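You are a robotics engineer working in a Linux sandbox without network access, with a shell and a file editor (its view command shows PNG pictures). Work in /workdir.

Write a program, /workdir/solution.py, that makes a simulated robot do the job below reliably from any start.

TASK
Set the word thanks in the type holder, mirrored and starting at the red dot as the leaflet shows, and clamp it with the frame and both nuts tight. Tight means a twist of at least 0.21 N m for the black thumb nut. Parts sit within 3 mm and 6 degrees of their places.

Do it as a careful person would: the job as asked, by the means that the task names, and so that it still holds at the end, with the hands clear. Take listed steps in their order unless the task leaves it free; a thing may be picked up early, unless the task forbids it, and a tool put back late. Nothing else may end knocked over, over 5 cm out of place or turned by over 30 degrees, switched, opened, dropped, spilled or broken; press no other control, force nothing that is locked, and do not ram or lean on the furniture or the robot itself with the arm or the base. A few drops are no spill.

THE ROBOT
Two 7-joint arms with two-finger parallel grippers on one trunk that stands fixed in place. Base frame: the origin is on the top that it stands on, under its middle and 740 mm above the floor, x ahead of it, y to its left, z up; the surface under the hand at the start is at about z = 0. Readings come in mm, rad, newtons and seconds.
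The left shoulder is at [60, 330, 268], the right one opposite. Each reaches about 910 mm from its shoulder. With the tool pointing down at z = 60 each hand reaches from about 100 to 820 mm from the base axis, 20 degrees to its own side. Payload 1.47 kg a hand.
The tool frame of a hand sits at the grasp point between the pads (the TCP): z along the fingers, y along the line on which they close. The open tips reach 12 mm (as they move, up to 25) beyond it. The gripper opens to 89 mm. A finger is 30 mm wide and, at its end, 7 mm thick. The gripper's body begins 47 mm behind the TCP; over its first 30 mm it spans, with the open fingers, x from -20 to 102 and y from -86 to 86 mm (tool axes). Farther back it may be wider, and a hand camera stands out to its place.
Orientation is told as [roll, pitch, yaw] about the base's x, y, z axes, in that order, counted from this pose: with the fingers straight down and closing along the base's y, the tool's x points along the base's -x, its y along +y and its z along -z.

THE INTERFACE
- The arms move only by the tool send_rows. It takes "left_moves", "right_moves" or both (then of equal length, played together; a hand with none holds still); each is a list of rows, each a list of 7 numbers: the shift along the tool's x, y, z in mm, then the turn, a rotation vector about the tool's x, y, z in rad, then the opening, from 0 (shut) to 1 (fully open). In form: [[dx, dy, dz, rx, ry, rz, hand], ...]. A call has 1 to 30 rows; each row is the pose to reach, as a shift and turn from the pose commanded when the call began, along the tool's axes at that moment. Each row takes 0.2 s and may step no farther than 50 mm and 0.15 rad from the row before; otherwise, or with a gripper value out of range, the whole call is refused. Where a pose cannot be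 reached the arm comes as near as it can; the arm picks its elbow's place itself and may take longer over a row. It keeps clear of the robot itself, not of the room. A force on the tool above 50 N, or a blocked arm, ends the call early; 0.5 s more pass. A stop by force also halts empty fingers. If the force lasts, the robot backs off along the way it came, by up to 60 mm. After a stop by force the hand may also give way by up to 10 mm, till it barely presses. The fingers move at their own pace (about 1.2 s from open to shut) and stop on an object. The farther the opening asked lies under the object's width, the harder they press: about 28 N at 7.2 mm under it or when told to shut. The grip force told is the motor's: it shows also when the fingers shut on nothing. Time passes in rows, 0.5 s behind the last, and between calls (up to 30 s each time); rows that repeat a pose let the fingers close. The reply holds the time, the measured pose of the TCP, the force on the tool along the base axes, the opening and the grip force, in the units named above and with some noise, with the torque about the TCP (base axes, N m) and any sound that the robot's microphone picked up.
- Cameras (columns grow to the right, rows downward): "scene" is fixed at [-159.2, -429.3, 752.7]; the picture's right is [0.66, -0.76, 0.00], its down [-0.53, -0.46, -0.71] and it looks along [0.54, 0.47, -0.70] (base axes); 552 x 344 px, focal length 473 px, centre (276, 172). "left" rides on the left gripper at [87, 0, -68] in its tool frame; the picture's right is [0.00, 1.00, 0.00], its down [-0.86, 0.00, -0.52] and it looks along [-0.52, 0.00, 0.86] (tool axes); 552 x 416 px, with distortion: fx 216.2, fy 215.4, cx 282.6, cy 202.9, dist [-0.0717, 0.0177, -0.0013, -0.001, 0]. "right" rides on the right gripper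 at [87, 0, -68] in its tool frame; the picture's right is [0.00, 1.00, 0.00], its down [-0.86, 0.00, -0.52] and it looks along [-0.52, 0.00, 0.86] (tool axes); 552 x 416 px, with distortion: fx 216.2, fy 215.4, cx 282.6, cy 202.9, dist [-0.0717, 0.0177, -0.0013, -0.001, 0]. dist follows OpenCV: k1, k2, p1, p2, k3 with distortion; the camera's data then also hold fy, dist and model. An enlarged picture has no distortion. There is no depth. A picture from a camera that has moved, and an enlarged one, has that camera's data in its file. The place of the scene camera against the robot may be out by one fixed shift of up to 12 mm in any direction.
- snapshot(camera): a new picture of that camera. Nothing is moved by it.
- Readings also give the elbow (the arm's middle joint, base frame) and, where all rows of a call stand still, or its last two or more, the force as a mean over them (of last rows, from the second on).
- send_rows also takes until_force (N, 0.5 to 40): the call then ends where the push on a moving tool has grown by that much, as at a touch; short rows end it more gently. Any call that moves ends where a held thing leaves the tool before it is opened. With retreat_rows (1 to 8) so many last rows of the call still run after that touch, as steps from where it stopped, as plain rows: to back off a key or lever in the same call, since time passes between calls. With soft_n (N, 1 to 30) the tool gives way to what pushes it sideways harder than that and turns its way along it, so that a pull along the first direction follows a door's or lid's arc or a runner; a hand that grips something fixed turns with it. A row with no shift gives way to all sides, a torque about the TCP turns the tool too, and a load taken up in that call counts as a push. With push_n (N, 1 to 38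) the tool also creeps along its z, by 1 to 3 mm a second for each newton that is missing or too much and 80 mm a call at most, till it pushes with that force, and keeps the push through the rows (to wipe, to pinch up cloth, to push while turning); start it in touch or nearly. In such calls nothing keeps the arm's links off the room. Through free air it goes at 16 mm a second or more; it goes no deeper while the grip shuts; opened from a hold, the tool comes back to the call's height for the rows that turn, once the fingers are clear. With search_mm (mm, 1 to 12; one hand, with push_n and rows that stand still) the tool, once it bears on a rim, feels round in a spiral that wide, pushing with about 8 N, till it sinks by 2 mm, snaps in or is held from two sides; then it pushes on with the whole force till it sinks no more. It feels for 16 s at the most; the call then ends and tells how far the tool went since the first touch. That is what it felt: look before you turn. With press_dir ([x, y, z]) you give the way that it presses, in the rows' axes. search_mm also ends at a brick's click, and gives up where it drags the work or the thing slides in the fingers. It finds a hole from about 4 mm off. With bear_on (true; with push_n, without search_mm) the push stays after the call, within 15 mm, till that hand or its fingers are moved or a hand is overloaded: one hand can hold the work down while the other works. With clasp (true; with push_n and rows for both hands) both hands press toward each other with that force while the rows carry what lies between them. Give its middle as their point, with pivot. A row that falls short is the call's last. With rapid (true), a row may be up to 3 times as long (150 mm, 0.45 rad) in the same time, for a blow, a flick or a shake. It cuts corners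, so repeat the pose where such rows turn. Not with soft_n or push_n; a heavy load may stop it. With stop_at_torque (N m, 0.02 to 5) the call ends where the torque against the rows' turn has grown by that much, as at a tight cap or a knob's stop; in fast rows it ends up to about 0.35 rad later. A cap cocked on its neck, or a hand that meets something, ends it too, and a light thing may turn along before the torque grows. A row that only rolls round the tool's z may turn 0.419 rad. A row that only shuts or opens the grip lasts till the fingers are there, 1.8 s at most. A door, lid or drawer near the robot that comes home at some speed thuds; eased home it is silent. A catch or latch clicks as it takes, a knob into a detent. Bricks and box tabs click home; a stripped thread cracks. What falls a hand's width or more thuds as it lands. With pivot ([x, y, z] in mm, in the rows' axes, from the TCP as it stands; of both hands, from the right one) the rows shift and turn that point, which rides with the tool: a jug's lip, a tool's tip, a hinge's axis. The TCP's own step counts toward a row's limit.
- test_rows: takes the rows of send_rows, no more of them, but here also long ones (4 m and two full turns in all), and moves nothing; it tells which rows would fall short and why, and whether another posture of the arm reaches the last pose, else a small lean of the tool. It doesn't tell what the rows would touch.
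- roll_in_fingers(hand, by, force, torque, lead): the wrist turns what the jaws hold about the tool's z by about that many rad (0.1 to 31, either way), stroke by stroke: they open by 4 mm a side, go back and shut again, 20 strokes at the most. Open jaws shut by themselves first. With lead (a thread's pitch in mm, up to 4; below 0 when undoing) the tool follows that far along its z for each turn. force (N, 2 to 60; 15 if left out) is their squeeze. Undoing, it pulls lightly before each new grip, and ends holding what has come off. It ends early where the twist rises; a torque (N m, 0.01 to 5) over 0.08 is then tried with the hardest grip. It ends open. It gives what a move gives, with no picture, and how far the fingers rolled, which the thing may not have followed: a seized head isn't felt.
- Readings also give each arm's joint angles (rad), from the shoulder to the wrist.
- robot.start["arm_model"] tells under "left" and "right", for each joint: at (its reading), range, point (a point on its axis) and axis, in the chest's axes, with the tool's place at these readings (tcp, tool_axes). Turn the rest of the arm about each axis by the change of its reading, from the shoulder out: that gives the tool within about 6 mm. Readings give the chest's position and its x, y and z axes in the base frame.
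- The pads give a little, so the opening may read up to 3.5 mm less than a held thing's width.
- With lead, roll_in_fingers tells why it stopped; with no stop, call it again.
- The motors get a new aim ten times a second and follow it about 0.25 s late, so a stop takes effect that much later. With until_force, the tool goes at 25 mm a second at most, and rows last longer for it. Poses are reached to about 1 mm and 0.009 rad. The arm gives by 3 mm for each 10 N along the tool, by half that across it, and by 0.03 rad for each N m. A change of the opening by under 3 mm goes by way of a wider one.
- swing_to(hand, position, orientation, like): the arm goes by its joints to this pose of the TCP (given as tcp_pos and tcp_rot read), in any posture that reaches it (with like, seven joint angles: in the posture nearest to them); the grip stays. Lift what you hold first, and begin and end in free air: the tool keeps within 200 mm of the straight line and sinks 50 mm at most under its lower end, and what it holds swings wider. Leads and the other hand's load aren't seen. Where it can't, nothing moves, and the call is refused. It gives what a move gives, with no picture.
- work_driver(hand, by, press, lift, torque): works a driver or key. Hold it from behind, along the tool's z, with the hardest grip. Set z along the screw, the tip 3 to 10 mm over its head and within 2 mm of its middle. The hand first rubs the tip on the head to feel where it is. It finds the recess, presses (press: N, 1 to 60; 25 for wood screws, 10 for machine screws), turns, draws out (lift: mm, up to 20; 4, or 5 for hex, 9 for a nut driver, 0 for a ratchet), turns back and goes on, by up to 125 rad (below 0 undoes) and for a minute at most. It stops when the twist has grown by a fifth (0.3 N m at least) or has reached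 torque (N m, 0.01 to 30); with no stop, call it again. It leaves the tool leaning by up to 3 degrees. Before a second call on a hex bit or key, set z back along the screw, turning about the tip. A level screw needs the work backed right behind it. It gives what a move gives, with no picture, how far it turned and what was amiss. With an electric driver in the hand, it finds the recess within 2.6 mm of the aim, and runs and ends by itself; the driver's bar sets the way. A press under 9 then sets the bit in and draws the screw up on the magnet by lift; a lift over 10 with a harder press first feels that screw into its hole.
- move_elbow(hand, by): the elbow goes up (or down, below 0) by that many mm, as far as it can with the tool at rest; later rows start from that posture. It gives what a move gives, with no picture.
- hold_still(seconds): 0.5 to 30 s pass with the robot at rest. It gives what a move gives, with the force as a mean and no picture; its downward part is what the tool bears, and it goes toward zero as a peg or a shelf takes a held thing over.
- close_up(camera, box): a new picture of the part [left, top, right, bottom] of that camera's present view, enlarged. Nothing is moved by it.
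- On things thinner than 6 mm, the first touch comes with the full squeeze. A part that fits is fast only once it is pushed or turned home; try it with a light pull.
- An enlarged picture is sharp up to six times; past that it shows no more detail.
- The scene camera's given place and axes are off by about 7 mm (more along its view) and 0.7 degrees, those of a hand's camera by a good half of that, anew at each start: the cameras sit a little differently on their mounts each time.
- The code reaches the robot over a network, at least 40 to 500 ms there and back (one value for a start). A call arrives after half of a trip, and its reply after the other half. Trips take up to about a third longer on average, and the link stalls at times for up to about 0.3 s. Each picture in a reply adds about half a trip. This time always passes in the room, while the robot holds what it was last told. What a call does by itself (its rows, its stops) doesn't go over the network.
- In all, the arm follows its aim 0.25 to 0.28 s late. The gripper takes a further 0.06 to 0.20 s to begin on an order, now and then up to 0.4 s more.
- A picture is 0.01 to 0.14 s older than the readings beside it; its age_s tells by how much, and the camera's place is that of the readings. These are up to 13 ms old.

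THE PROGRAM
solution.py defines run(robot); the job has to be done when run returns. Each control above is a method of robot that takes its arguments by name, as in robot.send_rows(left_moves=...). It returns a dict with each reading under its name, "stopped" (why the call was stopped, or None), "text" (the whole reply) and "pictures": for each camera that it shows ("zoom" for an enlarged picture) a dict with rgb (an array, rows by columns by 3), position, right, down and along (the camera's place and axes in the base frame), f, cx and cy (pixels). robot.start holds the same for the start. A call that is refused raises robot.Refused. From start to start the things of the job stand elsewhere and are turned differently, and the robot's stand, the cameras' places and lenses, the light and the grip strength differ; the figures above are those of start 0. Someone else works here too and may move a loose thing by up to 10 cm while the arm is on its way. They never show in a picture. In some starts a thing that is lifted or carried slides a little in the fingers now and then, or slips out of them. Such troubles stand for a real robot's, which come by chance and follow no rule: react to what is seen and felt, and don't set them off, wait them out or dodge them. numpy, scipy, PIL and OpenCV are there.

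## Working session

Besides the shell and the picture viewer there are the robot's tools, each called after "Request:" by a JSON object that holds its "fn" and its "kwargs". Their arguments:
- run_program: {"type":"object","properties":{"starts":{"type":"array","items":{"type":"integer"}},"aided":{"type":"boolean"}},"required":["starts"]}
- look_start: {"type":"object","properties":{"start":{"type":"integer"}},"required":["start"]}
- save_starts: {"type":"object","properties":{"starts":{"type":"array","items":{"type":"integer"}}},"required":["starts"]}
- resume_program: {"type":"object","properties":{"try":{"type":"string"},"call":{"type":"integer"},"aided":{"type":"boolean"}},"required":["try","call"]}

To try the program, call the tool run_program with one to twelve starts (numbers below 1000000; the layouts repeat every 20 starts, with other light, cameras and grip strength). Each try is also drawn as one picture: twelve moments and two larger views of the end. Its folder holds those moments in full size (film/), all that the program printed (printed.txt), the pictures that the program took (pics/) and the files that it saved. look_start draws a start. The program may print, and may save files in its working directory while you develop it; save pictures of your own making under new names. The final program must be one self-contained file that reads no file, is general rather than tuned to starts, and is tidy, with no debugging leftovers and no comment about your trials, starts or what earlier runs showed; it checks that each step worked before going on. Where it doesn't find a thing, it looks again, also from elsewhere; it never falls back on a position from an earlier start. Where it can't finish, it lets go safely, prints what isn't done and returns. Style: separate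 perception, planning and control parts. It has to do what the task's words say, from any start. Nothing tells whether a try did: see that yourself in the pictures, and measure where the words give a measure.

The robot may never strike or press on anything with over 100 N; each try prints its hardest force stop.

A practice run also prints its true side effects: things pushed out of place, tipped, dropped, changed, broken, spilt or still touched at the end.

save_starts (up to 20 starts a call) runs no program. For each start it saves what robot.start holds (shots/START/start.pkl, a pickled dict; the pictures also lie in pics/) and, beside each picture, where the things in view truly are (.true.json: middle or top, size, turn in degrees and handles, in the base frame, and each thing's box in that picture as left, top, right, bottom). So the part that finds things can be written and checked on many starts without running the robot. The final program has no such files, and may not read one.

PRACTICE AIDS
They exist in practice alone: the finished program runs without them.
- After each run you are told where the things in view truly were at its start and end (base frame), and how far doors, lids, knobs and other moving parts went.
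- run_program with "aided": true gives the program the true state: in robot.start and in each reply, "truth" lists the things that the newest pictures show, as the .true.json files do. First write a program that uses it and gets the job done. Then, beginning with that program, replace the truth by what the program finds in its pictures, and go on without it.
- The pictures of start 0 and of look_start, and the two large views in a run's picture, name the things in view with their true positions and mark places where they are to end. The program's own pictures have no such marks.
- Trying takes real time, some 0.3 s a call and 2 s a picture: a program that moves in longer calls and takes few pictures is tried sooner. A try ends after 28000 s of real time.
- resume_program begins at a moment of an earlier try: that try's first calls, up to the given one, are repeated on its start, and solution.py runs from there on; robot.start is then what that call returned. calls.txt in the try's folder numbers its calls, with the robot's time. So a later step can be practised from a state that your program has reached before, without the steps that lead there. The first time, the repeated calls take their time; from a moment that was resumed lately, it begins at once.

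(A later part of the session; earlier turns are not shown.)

```bash
cd /workdir; for s in 0 3 10 4; do echo "=== $s"; grep -n -E "PLAN|SETBACK|DROP|TRUE" runs/049_start$s/log.txt | tail -32 | cut -c1-220; done
```

```text
=== 0
374:358 PLAN frame [339.2  -7.8  43.8] left cost 1.90 w 5.0 weak 0.47 tooltilt 22 (array([346.7, 205. ,  22.1]), 40) cpu 12.2
378:361 PLAN frame [335.5  -6.7  52.6] right cost 2.41 w 5.0 weak 0.10 tooltilt 23 (array([ 257.4, -194.3,   22.1]), 40) cpu 6.4
395:377 PLAN frame [342.8 -12.   37.3] left cost 3.81 w 5.0 weak 0.79 tooltilt 45 (array([245.9, 205.4,  22.1]), 40) cpu 11.3
405:386 SETBACK the left hand's move ended early (out of reach)
406:386 SETBACK refused swing_to left [310.7 135.  126. ] it found no way there; nothing moved
450:433 PLAN frame [341.5   0.3  42.2] right cost 2.42 w 5.0 weak 0.17 tooltilt 23 (array([ 257.4, -194.3,   22.1]), 40) cpu 6.7
458:440 PLAN frame [340.9  -9.   41.2] right cost 2.43 w 5.0 weak 0.62 tooltilt 22 (array([ 257.4, -194.3,   22.1]), 40) cpu 9.0
478:461 SETBACK no hand can reach the frame where it is
490:474 PLAN frame [336.6  -0.5  52. ] left cost 2.13 w 5.0 weak 0.21 tooltilt 26 (array([245.9, 202.6,  22.1]), 40) cpu 14.6
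501:484 PLAN frame [335.7  -7.5  52.4] right cost 2.41 w 5.0 weak 0.10 tooltilt 23 (array([ 257.4, -194.3,   22.1]), 40) cpu 7.9
519:501 PLAN frame [339.1  22.1  43.3] left cost 1.90 w 5.0 weak 0.44 tooltilt 22 (array([346.7, 205. ,  22.1]), 40) cpu 14.3
536:517 PLAN frame [334.7   7.7  54.7] right cost 2.41 w 5.0 weak 0.11 tooltilt 22 (array([ 257.4, -194.3,   22.1]), 40) cpu 7.5
555:535 PLAN frame [335.4   0.2  52.5] left cost 2.57 w 10.0 weak 0.62 tooltilt 65 (array([425.6, 228.4,  13.7]), 15) cpu 5.6
575:554 PLAN frame [342.2   0.4  41.4] right cost 1.91 w 5.0 weak 0.58 tooltilt 32 (array([ 256.6, -194.5,   22.1]), 40) cpu 8.4
592:570 PLAN frame [340.7   8.7  41.4] left cost 1.94 w 5.0 weak 0.46 tooltilt 29 (array([247.5, 205.4,  22.1]), 40) cpu 10.7
609:586 PLAN frame [338.8  -1.7  45. ] right cost 1.91 w 5.0 weak 0.32 tooltilt 32 (array([ 256.6, -194.5,   22.1]), 40) cpu 7.9
668:648 PLAN frame [341.7   0.4  41.8] right cost 2.42 w 5.0 weak 0.15 tooltilt 23 (array([ 257.4, -194.3,   22.1]), 40) cpu 7.4
676:655 PLAN frame [337.4   0.6  48.1] left cost 1.91 w 5.0 weak 0.19 tooltilt 22 (array([246.7, 205.6,  22.1]), 40) cpu 9.2
696:674 PLAN frame [335.2  -2.6  56.6] right cost 2.36 w 11.0 weak 0.20 tooltilt 47 (array([ 458.5, -210.5,   13.7]), 15) cpu 6.5
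712:689 PLAN frame [344.1   1.4  44.7] right cost 2.41 w 5.0 weak 0.02 tooltilt 24 (array([ 257.4, -194.3,   22.1]), 40) cpu 6.1
718:694 PLAN frame [339.2 -13.   47.3] left cost 1.91 w 5.0 weak 0.10 tooltilt 24 (array([246.7, 205.6,  22.1]), 40) cpu 15.0
734:709 PLAN frame [344.7   0.4  37.1] right cost 2.41 w 5.0 weak 0.67 tooltilt 26 (array([ 257.4, -194.3,   22.1]), 40) cpu 11.2
754:728 SETBACK the frame could not be taken
772:747 PLAN frame [341.1   0.7  40. ] left cost 1.89 w 5.0 weak 0.12 tooltilt 23 (array([346.7, 205. ,  22.1]), 40) cpu 10.9
781:755 PLAN frame [335.8 -13.   55. ] right cost 2.36 w 11.0 weak 0.79 tooltilt 60 (array([ 458.5, -210.5,   13.7]), 15) cpu 5.4
796:769 PLAN frame [340.4   2.5  41.5] left cost 1.90 w 5.0 weak 0.64 tooltilt 27 (array([346.7, 208.2,  22.1]), 40) cpu 14.2
809:781 PLAN frame [340.2  -4.5  43. ] left cost 2.13 w 5.0 weak 0.59 tooltilt 31 (array([245.9, 202.6,  22.1]), 40) cpu 9.1
814:785 PLAN frame [335.8 -17.4  53. ] right cost 2.41 w 5.0 weak 0.11 tooltilt 21 (array([ 257.4, -194.3,   22.1]), 40) cpu 7.8
832:802 PLAN frame [333.5   8.8  57.1] left cost 2.38 w 11.0 weak 0.55 tooltilt 55 (array([426.7, 228.4,  13.7]), 15) cpu 4.9
849:818 PLAN frame [342.6   0.   42.3] left cost 1.87 w 5.0 weak 0.12 tooltilt 23 (array([346.7, 205. ,  22.1]), 40) cpu 11.3
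856:824 PLAN frame [337.   -4.2  51.9] right cost 2.41 w 5.0 weak 0.00 tooltilt 25 (array([ 257.4, -194.3,   22.1]), 40) cpu 11.4
875:842 PLAN frame [342.5   0.6  39.6] left cost 1.90 w 5.0 weak 0.71 tooltilt 27 (array([346.7, 205. ,  22.1]), 40) cpu 13.4
=== 3
308:295 SETBACK the frame has slipped out of the fingers
325:313 PLAN frame [268.3  -5.7  24. ] left cost 2.10 w 10.0 weak 0.56 tooltilt 23 (array([361.6, 210.9,   8. ]), 0) cpu 2.1
334:321 PLAN frame [267.2  -4.5  21.8] left cost 3.85 w 0 weak 0.00 tooltilt 11 (array([285.9,  -4.6,  19.6]), 31) cpu 18.0
347:332 PLAN frame [286.9  -6.9  18.1] left cost 1.91 w 10.0 weak 0.56 tooltilt 4 (array([361.6, 210.9,   8. ]), 0) cpu 2.4
361:345 SETBACK the fingers missed the frame
378:363 PLAN frame [282.2 -10.3  24.3] right cost 2.09 w 10.0 weak 0.56 tooltilt 3 (array([ 359.2, -269.1,    8. ]), 0) cpu 2.3
386:370 PLAN frame [285.1  -5.5  10.5] right cost 2.04 w 10.0 weak 0.78 tooltilt 0 (array([ 359.2, -269.1,    8. ]), 0) cpu 2.3
415:397 PLAN frame [ 359.8 -267.6   10.5] right cost 1.57 w 44.0 weak 0.30 tooltilt 0 None cpu 0.2
434:415 SETBACK inject frame [10.7 14.2 71.9]
439:418 SETBACK the frame has slipped out of the fingers
454:434 PLAN frame [263.5 -24.9  23.1] right cost 3.87 w 0 weak 0.00 tooltilt 16 (array([282.1, -25.5,  21.1]), 36) cpu 16.6
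469:447 PLAN frame [281.9 -28.3  17.7] right cost 2.34 w 11.0 weak 0.33 tooltilt 1 (array([221.2, 192.2,  13.7]), 15) cpu 7.0
520:498 PLAN frame [217.8 193.4  10.6] right cost 1.77 w 44.0 weak 0.30 tooltilt 0 None cpu 0.2
541:518 SETBACK inject frame [-4.8  5.8 71. ]
546:521 SETBACK the frame has slipped out of the fingers
563:539 PLAN frame [250.2  -1.5  41.6] left cost 1.88 w 5.0 weak 0.69 tooltilt 29 (array([281.5, 192.9,  22.1]), 40) cpu 19.1
574:549 PLAN frame [250.6 -13.5  41.6] left cost 1.88 w 5.0 weak 0.74 tooltilt 29 (array([281.5, 192.9,  22.1]), 40) cpu 20.3
578:552 PLAN frame [246.4 -16.5  51.4] right cost 2.40 w 11.0 weak 0.81 tooltilt 60 (array([221.2, 191.1,  13.7]), 15) cpu 5.6
596:569 PLAN frame [249.9  -2.8  41.3] left cost 1.90 w 5.0 weak 0.75 tooltilt 28 (array([281.5, 192.9,  22.1]), 40) cpu 16.3
614:586 SETBACK the frame is no longer where it was
637:610 PLAN frame [250.7  -3.5  41.1] left cost 2.33 w 5.0 weak 0.78 tooltilt 28 (array([281.5, 189.7,  22.1]), 40) cpu 22.0
651:623 PLAN frame [243.9 -18.7  57.2] right cost 2.44 w 11.0 weak 0.66 tooltilt 60 (array([ 358.6, -269.1,   13.7]), 15) cpu 6.2
681:652 PLAN frame [250.4  -3.8  41.3] left cost 2.71 w 5.0 weak 0.73 tooltilt 32 (array([281.5, 189.7,  22.1]), 40) cpu 17.5
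707:677 PLAN frame [249.4 -11.7  45.4] left cost 2.32 w 5.0 weak 0.63 tooltilt 25 (array([281.5, 189.7,  22.1]), 40) cpu 20.9
712:681 PLAN frame [244.7 -14.   55.3] right cost 2.55 w 11.0 weak 0.80 tooltilt 65 (array([ 359.9, -269.1,   13.7]), 15) cpu 3.6
734:702 PLAN frame [250.1  -3.4  41.2] left cost 2.30 w 5.0 weak 0.78 tooltilt 28 (array([281.5, 189.7,  22.1]), 40) cpu 24.8
777:746 PLAN frame [248.5  -6.3  41.5] left cost 2.30 w 5.0 weak 0.74 tooltilt 28 (array([281.5, 189.7,  22.1]), 40) cpu 17.4
804:774 PLAN frame [249.3  -4.1  41.4] left cost 2.34 w 5.0 weak 0.78 tooltilt 28 (array([281.5, 189.7,  22.1]), 40) cpu 19.5
837:808 PLAN frame [259.4 -53.9  20.2] left cost 2.28 w 5.0 weak 0.00 tooltilt 9 (array([281.5, 189.7,  22.1]), 40) cpu 5.8
859:831 PLAN frame [251.5  -1.4  35.9] left cost 1.87 w 5.0 weak 0.43 tooltilt 24 (array([201.5, 193.3,  22.1]), 40) cpu 12.6
875:846 PLAN frame [249.1 -14.3  44.6] left cost 2.30 w 5.0 weak 0.69 tooltilt 28 (array([281.5, 189.7,  22.1]), 40) cpu 25.4
897:869 PLAN frame [248.5  -6.1  41.7] left cost 2.30 w 5.0 weak 0.70 tooltilt 28 (array([281.5, 189.7,  22.1]), 40) cpu 23.7
=== 10
68:70 PLAN letter H [203.8 -85.5  25.1] left cost 0.70 w 22.0 weak 0.00 tooltilt 0 None cpu 0.5
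105:105 PLAN letter A [247.3 318.1  24.7] left cost 1.86 w 22.5 weak 0.28 tooltilt 23 (array([328.7, 292.2,   8. ]), 0) cpu 2.5
133:131 PLAN letter A [327.5 293.   24.9] left cost 0.71 w 22.0 weak 0.00 tooltilt 0 None cpu 0.3
167:163 PLAN letter N [ 247.  -177.8   24.9] left cost 0.72 w 22.0 weak 0.00 tooltilt 0 None cpu 0.6
202:196 PLAN letter K [387.1 445.9  16.9] left cost 1.07 w 22.0 weak 0.30 tooltilt 12 None cpu 0.3
236:228 PLAN letter S [211.3 375.9  24.9] left cost 1.79 w 22.0 weak 0.46 tooltilt 30 (array([408.7, 292.1,   8. ]), 0) cpu 3.2
261:251 PLAN letter S [409.5 293.6  24.9] left cost 0.55 w 22.0 weak 0.00 tooltilt 0 None cpu 0.5
294:282 PLAN frame [403.3  91.3  20.5] left cost 0.61 w 44.0 weak 0.30 tooltilt 0 None cpu 0.2
313:300 SETBACK inject frame [ 3.3 50.3 71.7]
318:303 SETBACK the frame has slipped out of the fingers
333:319 PLAN frame [334.5  86.2  15.9] left cost 1.79 w 10.0 weak 0.56 tooltilt 3 (array([408.8, 352.1,   8. ]), 0) cpu 2.4
362:346 PLAN frame [410.  352.   10.5] left cost 1.28 w 44.0 weak 0.30 tooltilt 0 None cpu 0.2
380:363 SETBACK inject frame [-17.3  19.9  69.1]
385:366 SETBACK the frame has slipped out of the fingers
402:384 SETBACK no hand can reach the frame where it is
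418:401 PLAN frame [297.  103.2  37.2] right cost 1.99 w 5.0 weak 0.81 tooltilt 25 (array([ 228.4, -109.4,   22.1]), 40) cpu 22.9
426:408 PLAN frame [301.1 100.9  38.6] left cost 3.32 w 5.0 weak 0.75 tooltilt 40 (array([ 209.8, -168.5,   22.1]), 40) cpu 34.5
464:447 PLAN frame [298.9 106.2  41.4] right cost 1.97 w 5.0 weak 0.60 tooltilt 24 (array([ 308.4, -106.2,   22.1]), 40) cpu 18.8
473:455 SETBACK no hand can reach the frame where it is
489:472 SETBACK no hand can reach the frame where it is
501:485 SETBACK no hand can reach the frame where it is
517:502 SETBACK no hand can reach the frame where it is
530:516 PLAN frame [299.2 105.7  41.4] right cost 1.97 w 5.0 weak 0.60 tooltilt 24 (array([ 308.4, -106.2,   22.1]), 40) cpu 21.3
539:524 PLAN frame [300.6 103.2  38.5] left cost 3.32 w 5.0 weak 0.75 tooltilt 38 (array([ 209.8, -168.5,   22.1]), 40) cpu 15.8
570:556 PLAN frame [302.2  94.3  53.8] left cost 2.34 w 11.0 weak 0.37 tooltilt 65 (array([ 208.1, -167.2,   13.7]), 15) cpu 3.9
580:565 PLAN frame [301.7 105.4  41.9] right cost 2.51 w 5.0 weak 0.81 tooltilt 30 (array([ 267.6, -166.4,   22.1]), 40) cpu 34.8
616:602 SETBACK no hand can reach the frame where it is
628:615 SETBACK no hand can reach the frame where it is
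641:629 PLAN frame [299.1 106.   41.5] right cost 1.97 w 5.0 weak 0.60 tooltilt 24 (array([ 308.4, -106.2,   22.1]), 40) cpu 18.6
650:637 PLAN frame [300.2 100.4  39.2] left cost 3.32 w 5.0 weak 0.70 tooltilt 39 (array([ 209.8, -168.5,   22.1]), 40) cpu 30.1
682:670 SETBACK no hand can reach the frame where it is
694:683 SETBACK no hand can reach the frame where it is
=== 4
106:106 PLAN letter A [273.9  73.5  24.7] left cost 0.48 w 22.0 weak 0.00 tooltilt 0 None cpu 0.2
138:136 PLAN letter N [ 234.1 -275.5   24.9] left cost 1.48 w 22.0 weak 0.30 tooltilt 12 None cpu 0.5
171:167 PLAN letter K [395.8 186.1  24.6] left cost 0.81 w 22.0 weak 0.00 tooltilt 0 None cpu 0.3
206:200 PLAN letter S [281.  239.   24.6] right cost 0.94 w 22.0 weak 0.00 tooltilt 0 None cpu 0.7
244:236 PLAN frame [458.8 -14.2  20.5] right cost 0.77 w 44.0 weak 0.30 tooltilt 0 None cpu 0.2
257:248 SETBACK inject frame [ 1.1 -9.5 69.7]
262:251 SETBACK the frame has slipped out of the fingers
279:269 PLAN frame [384.6 -20.5  79.4] right cost 2.30 w 11.0 weak 0.33 tooltilt 55 (array([263.7, 145.6,  13.7]), 15) cpu 5.6
286:275 PLAN frame [391.3 -18.3  50.5] left cost 1.90 w 5.0 weak 0.51 tooltilt 41 (array([383.7, 165. ,  22.1]), 40) cpu 22.1
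304:292 PLAN frame [389.5 -21.7  47. ] left cost 1.92 w 5.0 weak 0.44 tooltilt 44 (array([383.7, 165. ,  22.1]), 40) cpu 24.3
309:296 PLAN frame [397.3  -4.7  40. ] right cost 2.02 w 11.0 weak 0.52 tooltilt 30 (array([283.8, -93.7,  13.7]), 15) cpu 7.3
325:311 PLAN frame [387.2 -18.6  44.7] right cost 2.37 w 5.0 weak 0.40 tooltilt 56 (array([ 264.7, -172.1,   22.1]), 40) cpu 27.1
340:325 PLAN frame [402.8 -16.5  40.2] right cost 2.19 w 11.0 weak 0.11 tooltilt 25 (array([264.9, -13.7,  13.7]), 15) cpu 7.4
363:349 SETBACK no hand can reach the frame where it is
397:386 PLAN frame [388.  -19.   48.3] right cost 2.32 w 5.0 weak 0.36 tooltilt 42 (array([ 264.7, -172.1,   22.1]), 40) cpu 19.9
405:393 PLAN frame [388.  -14.1  47.2] left cost 1.90 w 5.0 weak 0.22 tooltilt 41 (array([383.7, 165. ,  22.1]), 40) cpu 25.2
424:411 PLAN frame [389.7 -25.3  48.2] left cost 1.93 w 5.0 weak 0.38 tooltilt 47 (array([383.7, 165. ,  22.1]), 40) cpu 31.1
457:445 PLAN frame [385.3 -23.9  76.9] right cost 2.30 w 11.0 weak 0.33 tooltilt 54 (array([263.7, 145.6,  13.7]), 15) cpu 5.5
464:451 PLAN frame [388.4 -17.2  46.6] left cost 1.90 w 5.0 weak 0.54 tooltilt 41 (array([383.7, 165. ,  22.1]), 40) cpu 23.8
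481:467 PLAN frame [388.2 -39.2  48.4] right cost 2.35 w 5.0 weak 0.46 tooltilt 41 (array([ 264.7, -172.1,   22.1]), 40) cpu 22.2
501:486 PLAN frame [390.  -41.8  46.1] left cost 1.99 w 5.0 weak 0.67 tooltilt 40 (array([424.3, 225.3,  22.1]), 40) cpu 22.0
519:503 PLAN frame [390.3 -42.5  45.9] right cost 2.35 w 5.0 weak 0.77 tooltilt 40 (array([ 264.7, -172.1,   22.1]), 40) cpu 22.7
538:521 PLAN frame [387.  -32.6  48.8] left cost 1.99 w 5.0 weak 0.44 tooltilt 40 (array([424.3, 225.3,  22.1]), 40) cpu 23.2
556:538 PLAN frame [387.7 -19.   47.6] right cost 2.35 w 5.0 weak 0.32 tooltilt 43 (array([ 264.7, -172.1,   22.1]), 40) cpu 22.8
575:556 PLAN frame [387.5  -4.1  47.7] left cost 1.99 w 5.0 weak 0.33 tooltilt 42 (array([424.3, 225.3,  22.1]), 40) cpu 22.3
592:572 PLAN frame [385.8 -16.6  49.6] right cost 2.35 w 5.0 weak 0.18 tooltilt 44 (array([ 264.7, -172.1,   22.1]), 40) cpu 24.7
611:590 PLAN frame [388.6 -15.   47.5] left cost 1.99 w 5.0 weak 0.27 tooltilt 43 (array([424.3, 225.3,  22.1]), 40) cpu 22.9
630:608 PLAN frame [390.1 -17.   46.6] right cost 2.35 w 5.0 weak 0.29 tooltilt 43 (array([ 264.7, -172.1,   22.1]), 40) cpu 24.0
647:624 SETBACK the frame could not be taken
666:644 PLAN frame [386.3 -17.7  50.1] right cost 2.33 w 5.0 weak 0.16 tooltilt 43 (array([ 264.7, -172.1,   22.1]), 40) cpu 21.8
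678:655 PLAN frame [385.1   2.2  49.9] left cost 1.90 w 5.0 weak 0.11 tooltilt 41 (array([383.7, 165. ,  22.1]), 40) cpu 22.8
696:672 PLAN frame [369.5 -21.9  68.3] right cost 2.19 w 11.0 weak 0.00 tooltilt 32 (array([285.1, -93.7,  13.7]), 15) cpu 9.2
```

```bash
cd /workdir; cat src/c_see.py
```

```text
# ======================================================================================
# Perception
# ======================================================================================

NOMINAL_MOUNT = shift(86.6, 0, -68.2) @ turn("y", -31.143) @ turn("z", 90)
MOUNT_SPREAD = np.array([10, 10, 10, 0.01, 0.01, 0.01])
EDGE_NOISE = 0.4  # mm per sample, made generous because neighbouring samples err alike
SURE, LIKELY = 0.78, 0.5  # scores
UPRIGHT = 40  # degrees of tilt at most
WORK_MIDDLE = (300, 0)
FREE = np.array([20, 20, 20, 0.5, 0.5, 0.5])
SAME_LEVEL = np.array([20, 20, 0.1, 0.001, 0.001, 0.5])


class Camera:
    """A hand camera's true place on its tool, and the offset of its reported poses."""

    def __init__(self, picture):
        self.lens = np.array([[picture["f"], 0, picture["cx"]],
                              [0, picture.get("fy", picture["f"]), picture["cy"]], [0, 0, 1]])
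        self.distortion = np.array(picture.get("dist", np.zeros(5)), float)
        self.size = np.array(picture["rgb"].shape[1::-1])
        self.mount = NOMINAL_MOUNT
        self.offset = np.eye(4)
        self.pairs = []

    def compare(self, reported, measured):
        """Takes in the tool's pose as a picture tells it and as the arm tells it."""
        self.pairs.append((reported, measured))
        axes = spin(np.mean([to_step(b @ inverse(a))[3:] for a, b in self.pairs], 0))
        self.offset = rigid(axes, np.mean([b[:3, 3] - axes @ a[:3, 3] for a, b in self.pairs], 0))

    def box(self, tool, points, margin):
        """The part of the plain picture that shows these points with a margin (mm)."""
        local = moved(inverse(tool @ self.mount), points)
        local[:, 2] = local[:, 2].clip(20)
        rays = at_height((local[:, :2] / local[:, 2:]).clip(-1.5, 1.5), 1)
        pixels = cv2.projectPoints(rays, np.zeros(3), np.zeros(3), self.lens, self.distortion)[0][:, 0]
        border = margin * self.lens[0, 0] / local[:, 2:]
        low = (pixels - border).min(0).clip(0, self.size - 40)
        high = (pixels + border).max(0).clip(low + 40, self.size)
        return [int(value) for value in (*low, *high)]


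class View:
    """An enlarged picture of a hand camera."""

    def __init__(self, picture, camera, gap):
        self.camera, self.gap = camera, gap
        self.focal, self.centre = picture["f"], np.array([picture["cx"], picture["cy"]])
        axes = Rotation.from_matrix(np.transpose([picture[key] for key in ("right", "down", "along")]))
        self.reported_tool = rigid(axes.as_matrix(), picture["position"]) @ inverse(NOMINAL_MOUNT)
        self.colours = cv2.GaussianBlur(picture["rgb"].astype(np.float32), (0, 0), 0.8)
        self.brightness = float(np.percentile(self.colours[::4, ::4, 0], 80))
        self.shades = np.log(self.colours + 0.15 * self.brightness + 1)
        self.size = np.array(self.colours.shape[1::-1])

    @property
    def tool(self):
        return self.camera.offset @ self.reported_tool

    @property
    def pose(self):
        return self.tool @ self.camera.mount

    @property
    def eye(self):
        return self.pose[:3, 3]

    def pixels(self, points):
        local = moved(inverse(self.pose), points)
        return local[..., :2] / local[..., 2:].clip(1) * self.focal + self.centre

    def inside(self, pixels):
        return ((pixels > 3) & (pixels < self.size - 4)).all(-1)

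    def shows(self, points, others=(), margin=0.5):
        """Which points lie in the picture, hidden neither by the hand nor by other parts."""
        seen, eye = self.inside(self.pixels(points)), self.eye
        for part in (Part(gripper_shape(round(self.gap)), self.tool), *others):
            seen &= ~part.hides(points, eye, margin)
        return seen


def sample(image, pixels):
    pixels = pixels.astype(np.float32)
    return cv2.remap(image, pixels[..., 0], pixels[..., 1], cv2.INTER_LINEAR, borderMode=cv2.BORDER_REPLICATE)


def ramp(values, zero, one):
    return np.clip((values - zero) / (one - zero), 0, 1)


def likeness(colour, rgb, brightness):
    """From 0 to 1, how much pixels look like one of the parts' colours."""
    red, green, blue = np.moveaxis(rgb + 2.0, -1, 0)
    if colour == "brass":
        glare = ramp(red / min(brightness, 220), 1.0, 1.1)
        return np.maximum(glare, ramp(blue / red, 0.58, 0.38) * ramp(green / red, 0.35, 0.5))
    if colour == "black":
        return ramp(np.maximum(red, blue) / brightness, 0.8, 0.6) * ramp(blue / red, 0.35, 0.48)
    if colour == "cream":
        return ramp(red / brightness, 0.25, 0.45) * ramp(blue / red, 0.3, 0.42)
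    if colour == "blue":
        return ramp(blue / red, 1.05, 1.25)
    if colour == "red":
        return ramp(green / red, 0.72, 0.55) * ramp(blue / green, 0.6, 0.8)
    return ramp(blue / red, 0.7, 0.85) * ramp(blue / red, 1.45, 1.25)


def colour_score(view, part, others=()):
    """The share of a part's visible skin that has its colours."""
    if not part.shape.dabs:
        return 1.0
    eye, values = view.eye, [np.zeros(1)]
    for colour, places, normal in part.shape.dabs:
        points = moved(part.pose, places)
        if unit(eye - points.mean(0)) @ part.pose[:3, :3] @ normal > 0.3:
            points = points[view.shows(points, others) & ~part.hides(points, eye, -0.1)]
            if len(points):
                values.append(likeness(colour, sample(view.colours, view.pixels(points)[None])[0], view.brightness))
    return float(np.concatenate(values).mean())


def facing_edges(part, eye):
    """Places, directions and weights of the edges that a part shows to an eye (own frame)."""
    edges, eye = part.shape.edges, moved(inverse(part.pose), eye)
    places, along, outward = edges[:, :3], edges[:, 3:6], edges[:, 6:9]
    across = np.cross(along, unit(places - eye))
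    weights, across = length(across), unit(across)
    agreement = (across * outward).sum(1)
    outline = abs(agreement) > np.where(edges[:, 10] > 0, 0.707, 0.96)
    weights = weights * np.where(outline, 1, edges[:, 10])
    for solid in part.shape.solids:
        weights[solid.hides(places, eye, -0.03)] = 0
    bulge = np.where(outline[:, None], across * np.sign(agreement)[:, None], outward)
    places = places + edges[:, 9:10] * (bulge - np.sqrt(2) * outward)
    keep = weights > 0.1
    return places[keep], along[keep], weights[keep]


class Matches:
    """For each visible edge sample of a part, the nearby edge in a view, as a plane of sight."""

    LEAST_CONTRAST = 0.02

    def __init__(self, view, part, others, reach):
        places, along, weights = facing_edges(part, view.eye)
        points = moved(part.pose, places)
        seen = view.shows(points, others) if part.shape.solids else view.inside(view.pixels(points))
        self.view, self.places, self.expected = view, places[seen], weights[seen]
        self.weights, self.planes, self.pixel = np.zeros(0), np.zeros((0, 3)), 1.0
        if not seen.any():
            return
        pixels = view.pixels(points[seen])
        tangents = unit(view.pixels(moved(part.pose, self.places + 0.1 * along[seen])) - pixels)
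        normals = tangents[:, ::-1] * (1, -1)
        self.pixel = moved(inverse(view.pose), points[seen])[:, 2].mean() / view.focal
        offsets, contrast = self.strongest_steps(pixels, tangents, normals, max(2.0, reach / self.pixel))
        rays = at_height((pixels + offsets[:, None] * normals - view.centre) / view.focal, 1)
        self.planes = unit(np.cross(rays, at_height(tangents, 0)))
        self.weights = self.expected * ramp(contrast, self.LEAST_CONTRAST, 2.5 * self.LEAST_CONTRAST)

    def strongest_steps(self, pixels, tangents, normals, reach):
        steps = 0.5 * np.arange(-int(2 * reach) - 2, int(2 * reach) + 3)
        lines = pixels[:, None] + steps[None, :, None] * normals[:, None]
        profiles = np.mean([sample(self.view.colours, lines + k * tangents[:, None]) for k in (-2, 0, 2)], 0)
        profiles /= profiles.mean(1, keepdims=True) + 0.15 * self.view.brightness + 1
        slopes = length(profiles[:, 2:] - profiles[:, :-2])
        before, here, after, steps = slopes[:, :-2], slopes[:, 1:-1], slopes[:, 2:], steps[2:-2]
        merit = np.sqrt(here) * (here > before) * (here >= after) * np.exp(-(steps / reach) ** 2)
        best = np.arange(len(pixels)), merit.argmax(1)
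        bend = before[best] - 2 * here[best] + after[best] - 1e-9
        fraction = (0.5 * (before[best] - after[best]) / bend).clip(-1, 1)
        return steps[best[1]] + 0.5 * fraction, here[best] * (merit[best] > 0)

    def misses(self, pose):
        """How far each sample lies off its plane, and how that changes with the pose."""
        relative = inverse(self.view.pose) @ pose
        planes = self.planes @ relative[:3, :3]
        return (moved(relative, self.places) * self.planes).sum(1), np.c_[planes, np.cross(self.places, planes)]

    def share(self, pose):
        """The share of the expected edges that is found in place."""
        close = ramp(abs(self.misses(pose)[0]) / max(0.3, self.pixel), 1.5, 0.8)
        return float(self.weights @ close / (self.expected.sum() + 3))


def align(start, sights, reaches, spread, others=()):
    """The pose near a start that lays the shape of each (view, shape) onto its edges."""
    pose, stiffness = start, (EDGE_NOISE / np.asarray(spread)) ** 2
    for reach in reaches:
        found = [Matches(view, Part(shape, pose), others, reach) for view, shape in sights]
        for _ in range(4):
            curvature, pull = np.diag(stiffness), stiffness * to_step(inverse(start) @ pose)
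            for matches in found:
                misses, slopes = matches.misses(pose)
                scale = max(0.15, reach / 3, 0.5 * matches.pixel)
                weights = matches.weights / (1 + (misses / scale) ** 2) / max(1, 2.5 * matches.pixel) ** 2
                curvature += slopes.T * weights @ slopes
                pull += slopes.T @ (weights * misses)
            pose = pose @ from_step(-np.linalg.solve(curvature, pull))
    return pose


def fit(part, views, reaches=(2, 1.5, 1.2, 0.7, 0.4), spread=FREE, others=()):
    return Part(part.shape, align(part.pose, [(view, part.shape) for view in views], reaches, spread, others))


def score(part, views, others=()):
    """From 0 to 1, how well a part's edges and colours agree with the views."""
    return float(np.mean([Matches(view, part, others, 0.6).share(part.pose) * colour_score(view, part, others)
                          for view in views]))


def edge_maps(view, centre, half, cell, bins):
    """For each direction, how strong an edge the view shows over a level square."""
    steps = np.arange(-half, half + 1) * cell
    pixels = view.pixels(grid(steps, steps, [0]) + centre).reshape(len(steps), len(steps), 2)
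    blur = 0.4 * cell * view.focal / length(view.eye - centre)
    flat = sample(cv2.GaussianBlur(view.shades, (0, 0), blur), pixels)
    along_x, along_y = (cv2.Sobel(flat, -1, *order) / 8 for order in ((0, 1), (1, 0)))
    doubled = ((along_x + 1j * along_y) ** 2).sum(-1)
    strength, phase = view.inside(pixels) * abs(doubled) / (abs(doubled) + 0.04 ** 2), np.angle(doubled)
    return np.float32([cv2.GaussianBlur(strength * (np.cos(phase - 2 * np.pi * k / bins).clip(0) ** 2 - 0.15),
                                        (0, 0), 0.8) for k in range(bins)])


def sweep(views, guesses, radius, cell, peaks=1):
    """Slides each guessed part over a level square; gives (merit, part) for its best places."""
    bins, slide = 12, int(radius / cell)
    centre = np.mean([guess.middle for guess in guesses], 0)
    stretch = np.clip(1.2 / unit(views[0].eye - centre)[2], 1.5, 4) if guesses[0].shape.radius < 30 else 1.5
    half = slide + int(stretch * guesses[0].shape.radius / cell) + 4
    windows = [np.lib.stride_tricks.sliding_window_view(edge_maps(view, centre, half, cell, bins),
                                                        (2 * slide + 1,) * 2, (1, 2)) for view in views]
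    eyes, results = [view.eye for view in views], []
    for guess in guesses:
        merits = 0
        for eye, window in zip(eyes, windows):
            places, along, weights = (values[::2] for values in facing_edges(guess, eye))
            rays = moved(guess.pose, np.array([places, places + 0.1 * along])) - eye
            spots, ahead = (rays * (centre[2] - eye[2]) / rays[..., 2:] + eye - centre)[..., :2]
            normal = np.arctan2(*(ahead - spots).T[::-1]) + np.pi / 2
            cells = (np.round(spots / cell).astype(int) + half - slide).clip(0, 2 * (half - slide))
            patches = window[np.round(normal / np.pi * bins).astype(int) % bins, cells[:, 0], cells[:, 1]]
            merits = merits + np.tensordot(np.float32(weights), patches, 1) / (weights.sum() + 10)
        for _ in range(peaks):
            row, column = np.unravel_index(merits.argmax(), merits.shape)
            results.append((float(merits.max()), guess.carried(shift((row - slide) * cell, (column - slide) * cell))))
            cv2.circle(merits, (int(column), int(row)), int(45 / cell), 0, -1)
    return results


def leaders(candidates, count):
    """The best of (merit, part), leaving out near copies."""
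    chosen = []
    for _, part in sorted(candidates, key=lambda candidate: -candidate[0]):
        if not any(near(part.pose, other.pose, 8, 14) for other in chosen):
            chosen.append(part)
        if len(chosen) == count:
            break
    return chosen


def calibrate(finger_views):
    """Finds the camera's place on its tool from views of the fingers."""
    view = finger_views[0]
    guesses = [Part(finger_outline(view.gap), shift(z=height) @ view.tool) for height in range(-12, 13, 2)]
    fingers = leaders(sweep([view], guesses, 16, 0.4), 1)[0]
    sights = [(view, finger_outline(view.gap)) for view in finger_views]
    view.camera.mount = inverse(align(fingers.pose, sights, (1, 1, 0.6, 0.4), MOUNT_SPREAD)) @ view.pose


def best_of(parts, views, others=()):
    """(score, part) for the part that agrees best with the views."""
    return max(((score(part, views, others), part) for part in parts), key=lambda pair: pair[0])


def find_board(views):
    guesses = [Part(BOARD, shift(*WORK_MIDDLE) @ turn("z", yaw)) for yaw in range(-12, 13)]
    return best_of([fit(part, views, (6, 4, 3, 2), SAME_LEVEL) for part in leaders(sweep(views, guesses, 220, 4), 3)],
                   views)


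def spot_bars(views, shape, first):
    """Likely places of the holder or the frame in wide views, level with a first pose and within half a turn of it."""
    guesses = [Part(shape, shift(*WORK_MIDDLE) @ first @ yaw) for yaw in yaws(3, 180)]
    parts = [fit(part, views, (4, 3, 2), SAME_LEVEL) for part in leaders(sweep(views, guesses, 300, 3, 3), 8)]
    return sorted(parts, key=lambda part: -score(part, views))


def top_view(view, height):
    """Points 2 mm apart at a height over the table, and their colours in a view."""
    points = grid(np.arange(0, 640, 2), np.arange(-640, 640, 2), [height]).reshape(320, 640, 3)
    return points, sample(np.uint8(view.colours), view.pixels(points))


def spot_blue_bars(view, known):
    """Level frames laid over the largest blue patches of a wide view."""
    points, flat = top_view(view, 25)
    blue = likeness("blue", flat, view.brightness) > 0.9
    blue[blue] = view.shows(points[blue], known, 4)
    blue = cv2.morphologyEx(np.uint8(blue), cv2.MORPH_OPEN, np.ones((3, 3)))
    patches = blue * cv2.connectedComponents(cv2.dilate(blue, np.ones((15, 15))))[1]
    for patch, size in Counter(patches[patches > 0]).most_common(2):
        middle, sides, yaw = cv2.minAreaRect(np.float32(points[patches == patch, :2]))
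        if size > 300:
            yield Part(FRAME, shift(*middle, 25 - FRAME_HEIGHT) @ turn("z", yaw + 90 * np.argmax(sides)))


def spot_small_things(view, known):
    """Places where a wide view shows a spot that stands out from the surface round it."""
    points, flat = top_view(view, 18)
    ratio = np.log((flat + 12.0) / (cv2.medianBlur(flat, 51) + 12.0))
    spots = (ratio[..., 2] < -0.6) | (ratio[..., 2] - ratio[..., 0] < -0.35)
    spots = cv2.morphologyEx(np.uint8(spots), cv2.MORPH_CLOSE, np.ones((5, 5)))
    spots[spots > 0] = view.shows(points[spots > 0], known, 4)
    share = cv2.GaussianBlur(np.float32(cv2.morphologyEx(spots, cv2.MORPH_OPEN, np.ones((5, 5)))), (0, 0), 5)
    peaks = (share == cv2.dilate(share, np.ones((15, 15)))) & (share > 0.2)
    return points[peaks][np.argsort(-share[peaks])]


def rested(shape, attitude, place, floor):
    """A part in an attitude with its middle over a place and its lowest corner on the floor."""
    pose = attitude @ shift(*-shape.middle)
    return Part(shape, shift(*place[:2], floor - Part(shape, pose).lowest) @ pose)


def upright_attitudes(shape):
    return yaws(10, 360 / shape.symmetry)


def fallen_attitudes(shape):
    if shape is NUT:
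        return [yaw @ turn("x", 90) for yaw in yaws(10)] + [yaw @ turn("x", 180) for yaw in yaws(10, 30)]
    falls = [turn("y", 90), turn("x", 103), turn("x", 180), turn("y", -90), turn("x", -103)]
    return [yaw @ fall for fall in falls[:3 if shape.symmetry == 2 else 5] for yaw in yaws(10)]


def leaning_attitudes(shape):
    """The attitudes in which a part may lie on another or lean against it."""
    rolls = np.arange(0, 181 if shape.symmetry > 1 else 360, 22.5)
    leans = [turn("x", roll) for roll in rolls]
    if shape is not NUT:
        leans += [lean for roll in rolls if roll % 180 for lean in (turn("y", roll), turn("y", 90) @ turn("z", roll))]
    return [yaw @ lean for lean in leans for yaw in yaws(12)]


def brink(board, place):
    """The point of the board's upper edge next to a place, with x pointing off the board."""
    sides = [board.pose @ turn("z", 90 * k) @ shift(BOARD_HALF[k % 2], 0, BOARD_TOP) for k in range(4)]
    side = max(sides, key=lambda side: moved(inverse(side), place)[0])
    return side @ shift(y=moved(inverse(side), place)[1])


def beyond_board(board, place):
    return moved(inverse(brink(board, place)), place)[0]


def tipped(part, board):
    """A part that stands level with the board's top, tipped over its edge down to the table."""
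    hinge = brink(board, part.middle)
    points = moved(inverse(hinge) @ part.pose, part.shape.cloud)
    lean = np.degrees(np.arcsin(BOARD_TOP / points[points[:, 2] < 0.5, 0].max(initial=2 * BOARD_TOP)))
    return Part(part.shape, hinge @ turn("y", lean) @ inverse(hinge) @ part.pose)


def ways_to_rest(shape, attitude, place, board):
    beyond = beyond_board(board, place)
    ways = [rested(shape, attitude, place, BOARD_TOP * (beyond < 5))]
    if -12 < beyond < 30:
        ways += [tipped(rested(shape, attitude, moved(brink(board, place), (out, 0, 0)), BOARD_TOP), board)
                 for out in (1, 9)]
    return ways


def best_match(views, guesses, radius, others=(), spread=FREE):
    """(score, part) for the best of the guesses after sliding and fitting them."""
    cell = min(1.0, 0.5 + guesses[0].shape.radius / 100)
    parts = leaders(sweep(views, guesses, radius, cell), 3 + len(guesses) // 200)
    parts = [fit(part, views, spread=spread, others=others) for part in parts]
    if guesses[0].shape is FRAME:  # few edges tell its place along its length
        parts += [fit(Part(FRAME, parts[0].pose @ shift(x)), views, (1, 0.7, 0.4), spread, others)
                  for x in range(-5, 6)]
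    return best_of(parts, views, others)


def turned_about(part, degrees):
    """The part turned about its own z by each of the angles."""
    return [Part(part.shape, part.pose @ turn("z", yaw)) for yaw in degrees]


def settle_holder(views, rough, board, others=()):
    """(score, part) for the holder near a rough place: on the board, on the table or leaning."""
    def rests(part):
        level = Part(part.shape, shift(*part.middle[:2], BOARD_TOP) @ heading(part.pose))
        drift = (level.middle - tipped(level, board).middle)[:2]
        return [level, tipped(level.carried(shift(*drift)), board), level.carried(shift(z=-BOARD_TOP))]

    found, beyond = [], [beyond_board(board, place) for place in (rough.middle, *rough.corners)]
    for way in np.flatnonzero([beyond[0] < 15, beyond[0] > -15, min(beyond) > -15]):
        part = best_match(views, turned_about(rests(rough)[way], np.arange(-4, 5)), 10, others, SAME_LEVEL)[1]
        found.append(fit(rests(part)[way], views, (1.2, 0.7, 0.4), SAME_LEVEL, others))
    return best_of(found, views, others)


def seen_in_fingers(view, load):
    """(score, part) for a held part, in the tool's frame. A slide counts only where it fits clearly better."""
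    def merit(part):
        step = (part.middle - held.middle) @ view.tool[:3, :3]
        change = length(step) + apart(part.pose, held.pose)[1] / 3
        return score(part, [view]) - abs(step[1]) / 10 - 0.08 * ramp(change, 2, 4)

    def slid(roll):
        slides = [shift(z=15) @ turn("y", roll * 22 / load.shape.radius) @ shift(z=sag - 15) for sag in (0, 4, 8)]
        return best_match([view], [square.carried(view.tool @ slide) for slide in slides], 8, spread=between_pads)[1]

    square = max(load.twins(), key=lambda twin: abs(twin.pose[1, 1]))
    held = square.carried(view.tool)
    between_pads = np.r_[FREE[:3], np.where(abs(square.pose[1, :3]) > 0.9, FREE[3:], 0.003)]
    starts = [part.carried(shift(*depth * unit(part.middle - view.eye)))
              for part in (held, max(map(slid, range(-32, 33, 8)), key=merit)) for depth in range(-8, 9, 2)]
    part = max((fit(start, [view], (1, 0.7, 0.4), between_pads) for start in starts), key=merit)
    return merit(part), most_like(load.pose, part.carried(inverse(view.tool)).twins())


def dot_redness(view, holder):
    """How red the view is where the holder's dot should be."""
    points = moved(holder.pose, grid(np.arange(-2.5, 3), np.arange(-2.5, 3), [0]) + RED_DOT)
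    return float(likeness("red", sample(view.colours, view.pixels(points)[None]), view.brightness).mean())


def right_way_round(view, part):
    """A nut and its overturned double have the same outline; the rim of the collar tells them apart."""
    facing = unit(view.eye - part.middle) @ part.pose[:3, 2]
    if part.shape is not NUT or abs(facing) < 0.6:
        return part
    double = fit(Part(NUT, part.pose @ shift(z=NUT_HEIGHT + COLLAR_HEIGHT) @ turn("x", 180)), [view])
    top_first, collar_first = (part, double) if facing > 0 else (double, part)
    return collar_first if score(Part(COLLAR, collar_first.pose), [view]) > 0.4 else top_first


def grounded(part, eye, supports):
    """One view tells depth and tilt poorly. So a nearly level part is levelled, and a part is slid
    along the line of sight until it rests on a support or the table; None where it nowhere does."""
    sight = part.middle - eye
    steepest = max((sign * axis for axis in part.pose[:3, :3].T for sign in (1, -1)), key=itemgetter(2))
    if angle(steepest, UP) < 200 / part.shape.radius:
        part = part.carried(rigid(spin(np.cross(steepest, UP)), part.middle) @ shift(*-part.middle))
    shares = np.linspace(-1, 1, 101) * (4 / length(sight) if part.shape is FRAME else 0.05)
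    sunk = np.array([clearance(part.carried(shift(*share * sight)), supports) < 0 for share in shares])
    contacts = shares[1:][sunk[1:] > sunk[:-1]]
    return part.carried(shift(*min(contacts, key=abs) * sight)) if len(contacts) else None


def small_guesses(place, eye, scene):
    """Rounds of guesses for a type or nut: upright, fallen, and then in any attitude on other things."""
    shapes = scene.unaccounted()
    for attitudes in (upright_attitudes, fallen_attitudes):
        yield [[way for attitude in attitudes(shape) for way in ways_to_rest(shape, attitude, place, scene.board)]
               for shape in shapes]
    spots = [eye + (place - eye) * (height - eye[2]) / (place - eye)[2] for height in (22, 46, 70)]
    yield [[Part(shape, shift(*spot) @ attitude @ shift(*-shape.middle)) for attitude in leaning_attitudes(shape)]
           for shape in shapes[:3] for spot in spots]


def frame_guesses(rough):
    """Rounds of guesses for the frame: much like a rough pose, and then leaning in any way."""
    yield [[guess.carried(shift(z=rise)) for guess in turned_about(rough, range(-3, 4)) for rise in (-5, 0, 5)]]
    leans = grid(np.arange(-9, 10, 3), np.arange(-12, 13, 4), np.arange(-70, 71, 14))
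    yield [[Part(FRAME, shift(*rough.middle[:2], height) @ heading(rough.pose) @ turn("z", yaw) @ turn("y", pitch)
                 @ turn("x", roll)) for yaw, pitch, roll in leans] for height in (15, 30, 45)]


def recognise(view, rounds, scene):
    """(score, part) for the best match among rounds of guesses; it stops after a round with a sure one."""
    found = []
    for rank, groups in enumerate(rounds):
        for guesses in groups:
            quality, part = best_match([view], guesses, 18, scene.things())
            part = right_way_round(view, part)
            resting = grounded(part, view.eye, [scene.board, *scene.fixtures, *scene.things()])
            found.append((quality - 0.02 * rank ** 2 - 0.15 * (not resting), resting or part))
        if max(found, key=itemgetter(0))[0] > SURE - 0.06 * rank:
            break
    return max(found, key=itemgetter(0))


class Scene:
    """What is known of the things on the table."""

    def __init__(self, shoulders):
        self.stand = Part(stand_shape(shoulders), np.eye(4))
        self.board = None
        self.holder = None  # with all that has been set in it
        self.seated = {}  # for each filled seat, the part in the holder's frame
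        self.loose = []

    @property
    def fixtures(self):
        return [self.stand] + ([Part(SURROUNDINGS, self.board.pose)] if self.board else [])

    def things(self, but=None):
        return [part for part in (self.holder, *self.loose) if part not in (None, but)]

    def forget(self, part):
        self.loose = [other for other in self.loose if other is not part]

    def replace(self, part, new):
        self.forget(part)
        self.loose.append(new)
        return new

    def assembly(self, but=None):
        """The holder with what has been set in its seats."""
        parts = [part for seat, part in self.seated.items() if seat is not but]
        return Part(joined("holder", [Part(HOLDER, np.eye(4)), *parts]), self.holder.pose)

    def fill(self, seat, part):
        self.seated[seat] = part.carried(inverse(self.holder.pose))
        self.holder = self.assembly()

    def doubt(self, seat):
        """Takes a seat as empty until it has been looked at again."""
        del self.seated[seat]
        self.holder = self.assembly()

    def count(self, shapes):
        return sum(part.shape in shapes for part in (*self.loose, *self.seated))

    def unaccounted(self):
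        """The small shapes that a newly seen thing may have. Only an upright letter is surely read."""
        read = [part.shape for part in (*self.loose, *self.seated) if tilt(part.pose) < UPRIGHT]
        return [NUT] * (self.count([NUT]) < 2) + [shape for shape in TYPES.values() if shape not in read]

    def contents(self):
        """The types and nuts in the holder."""
        return [part.carried(self.holder.pose) for part in self.seated.values() if part.shape is not FRAME]
```

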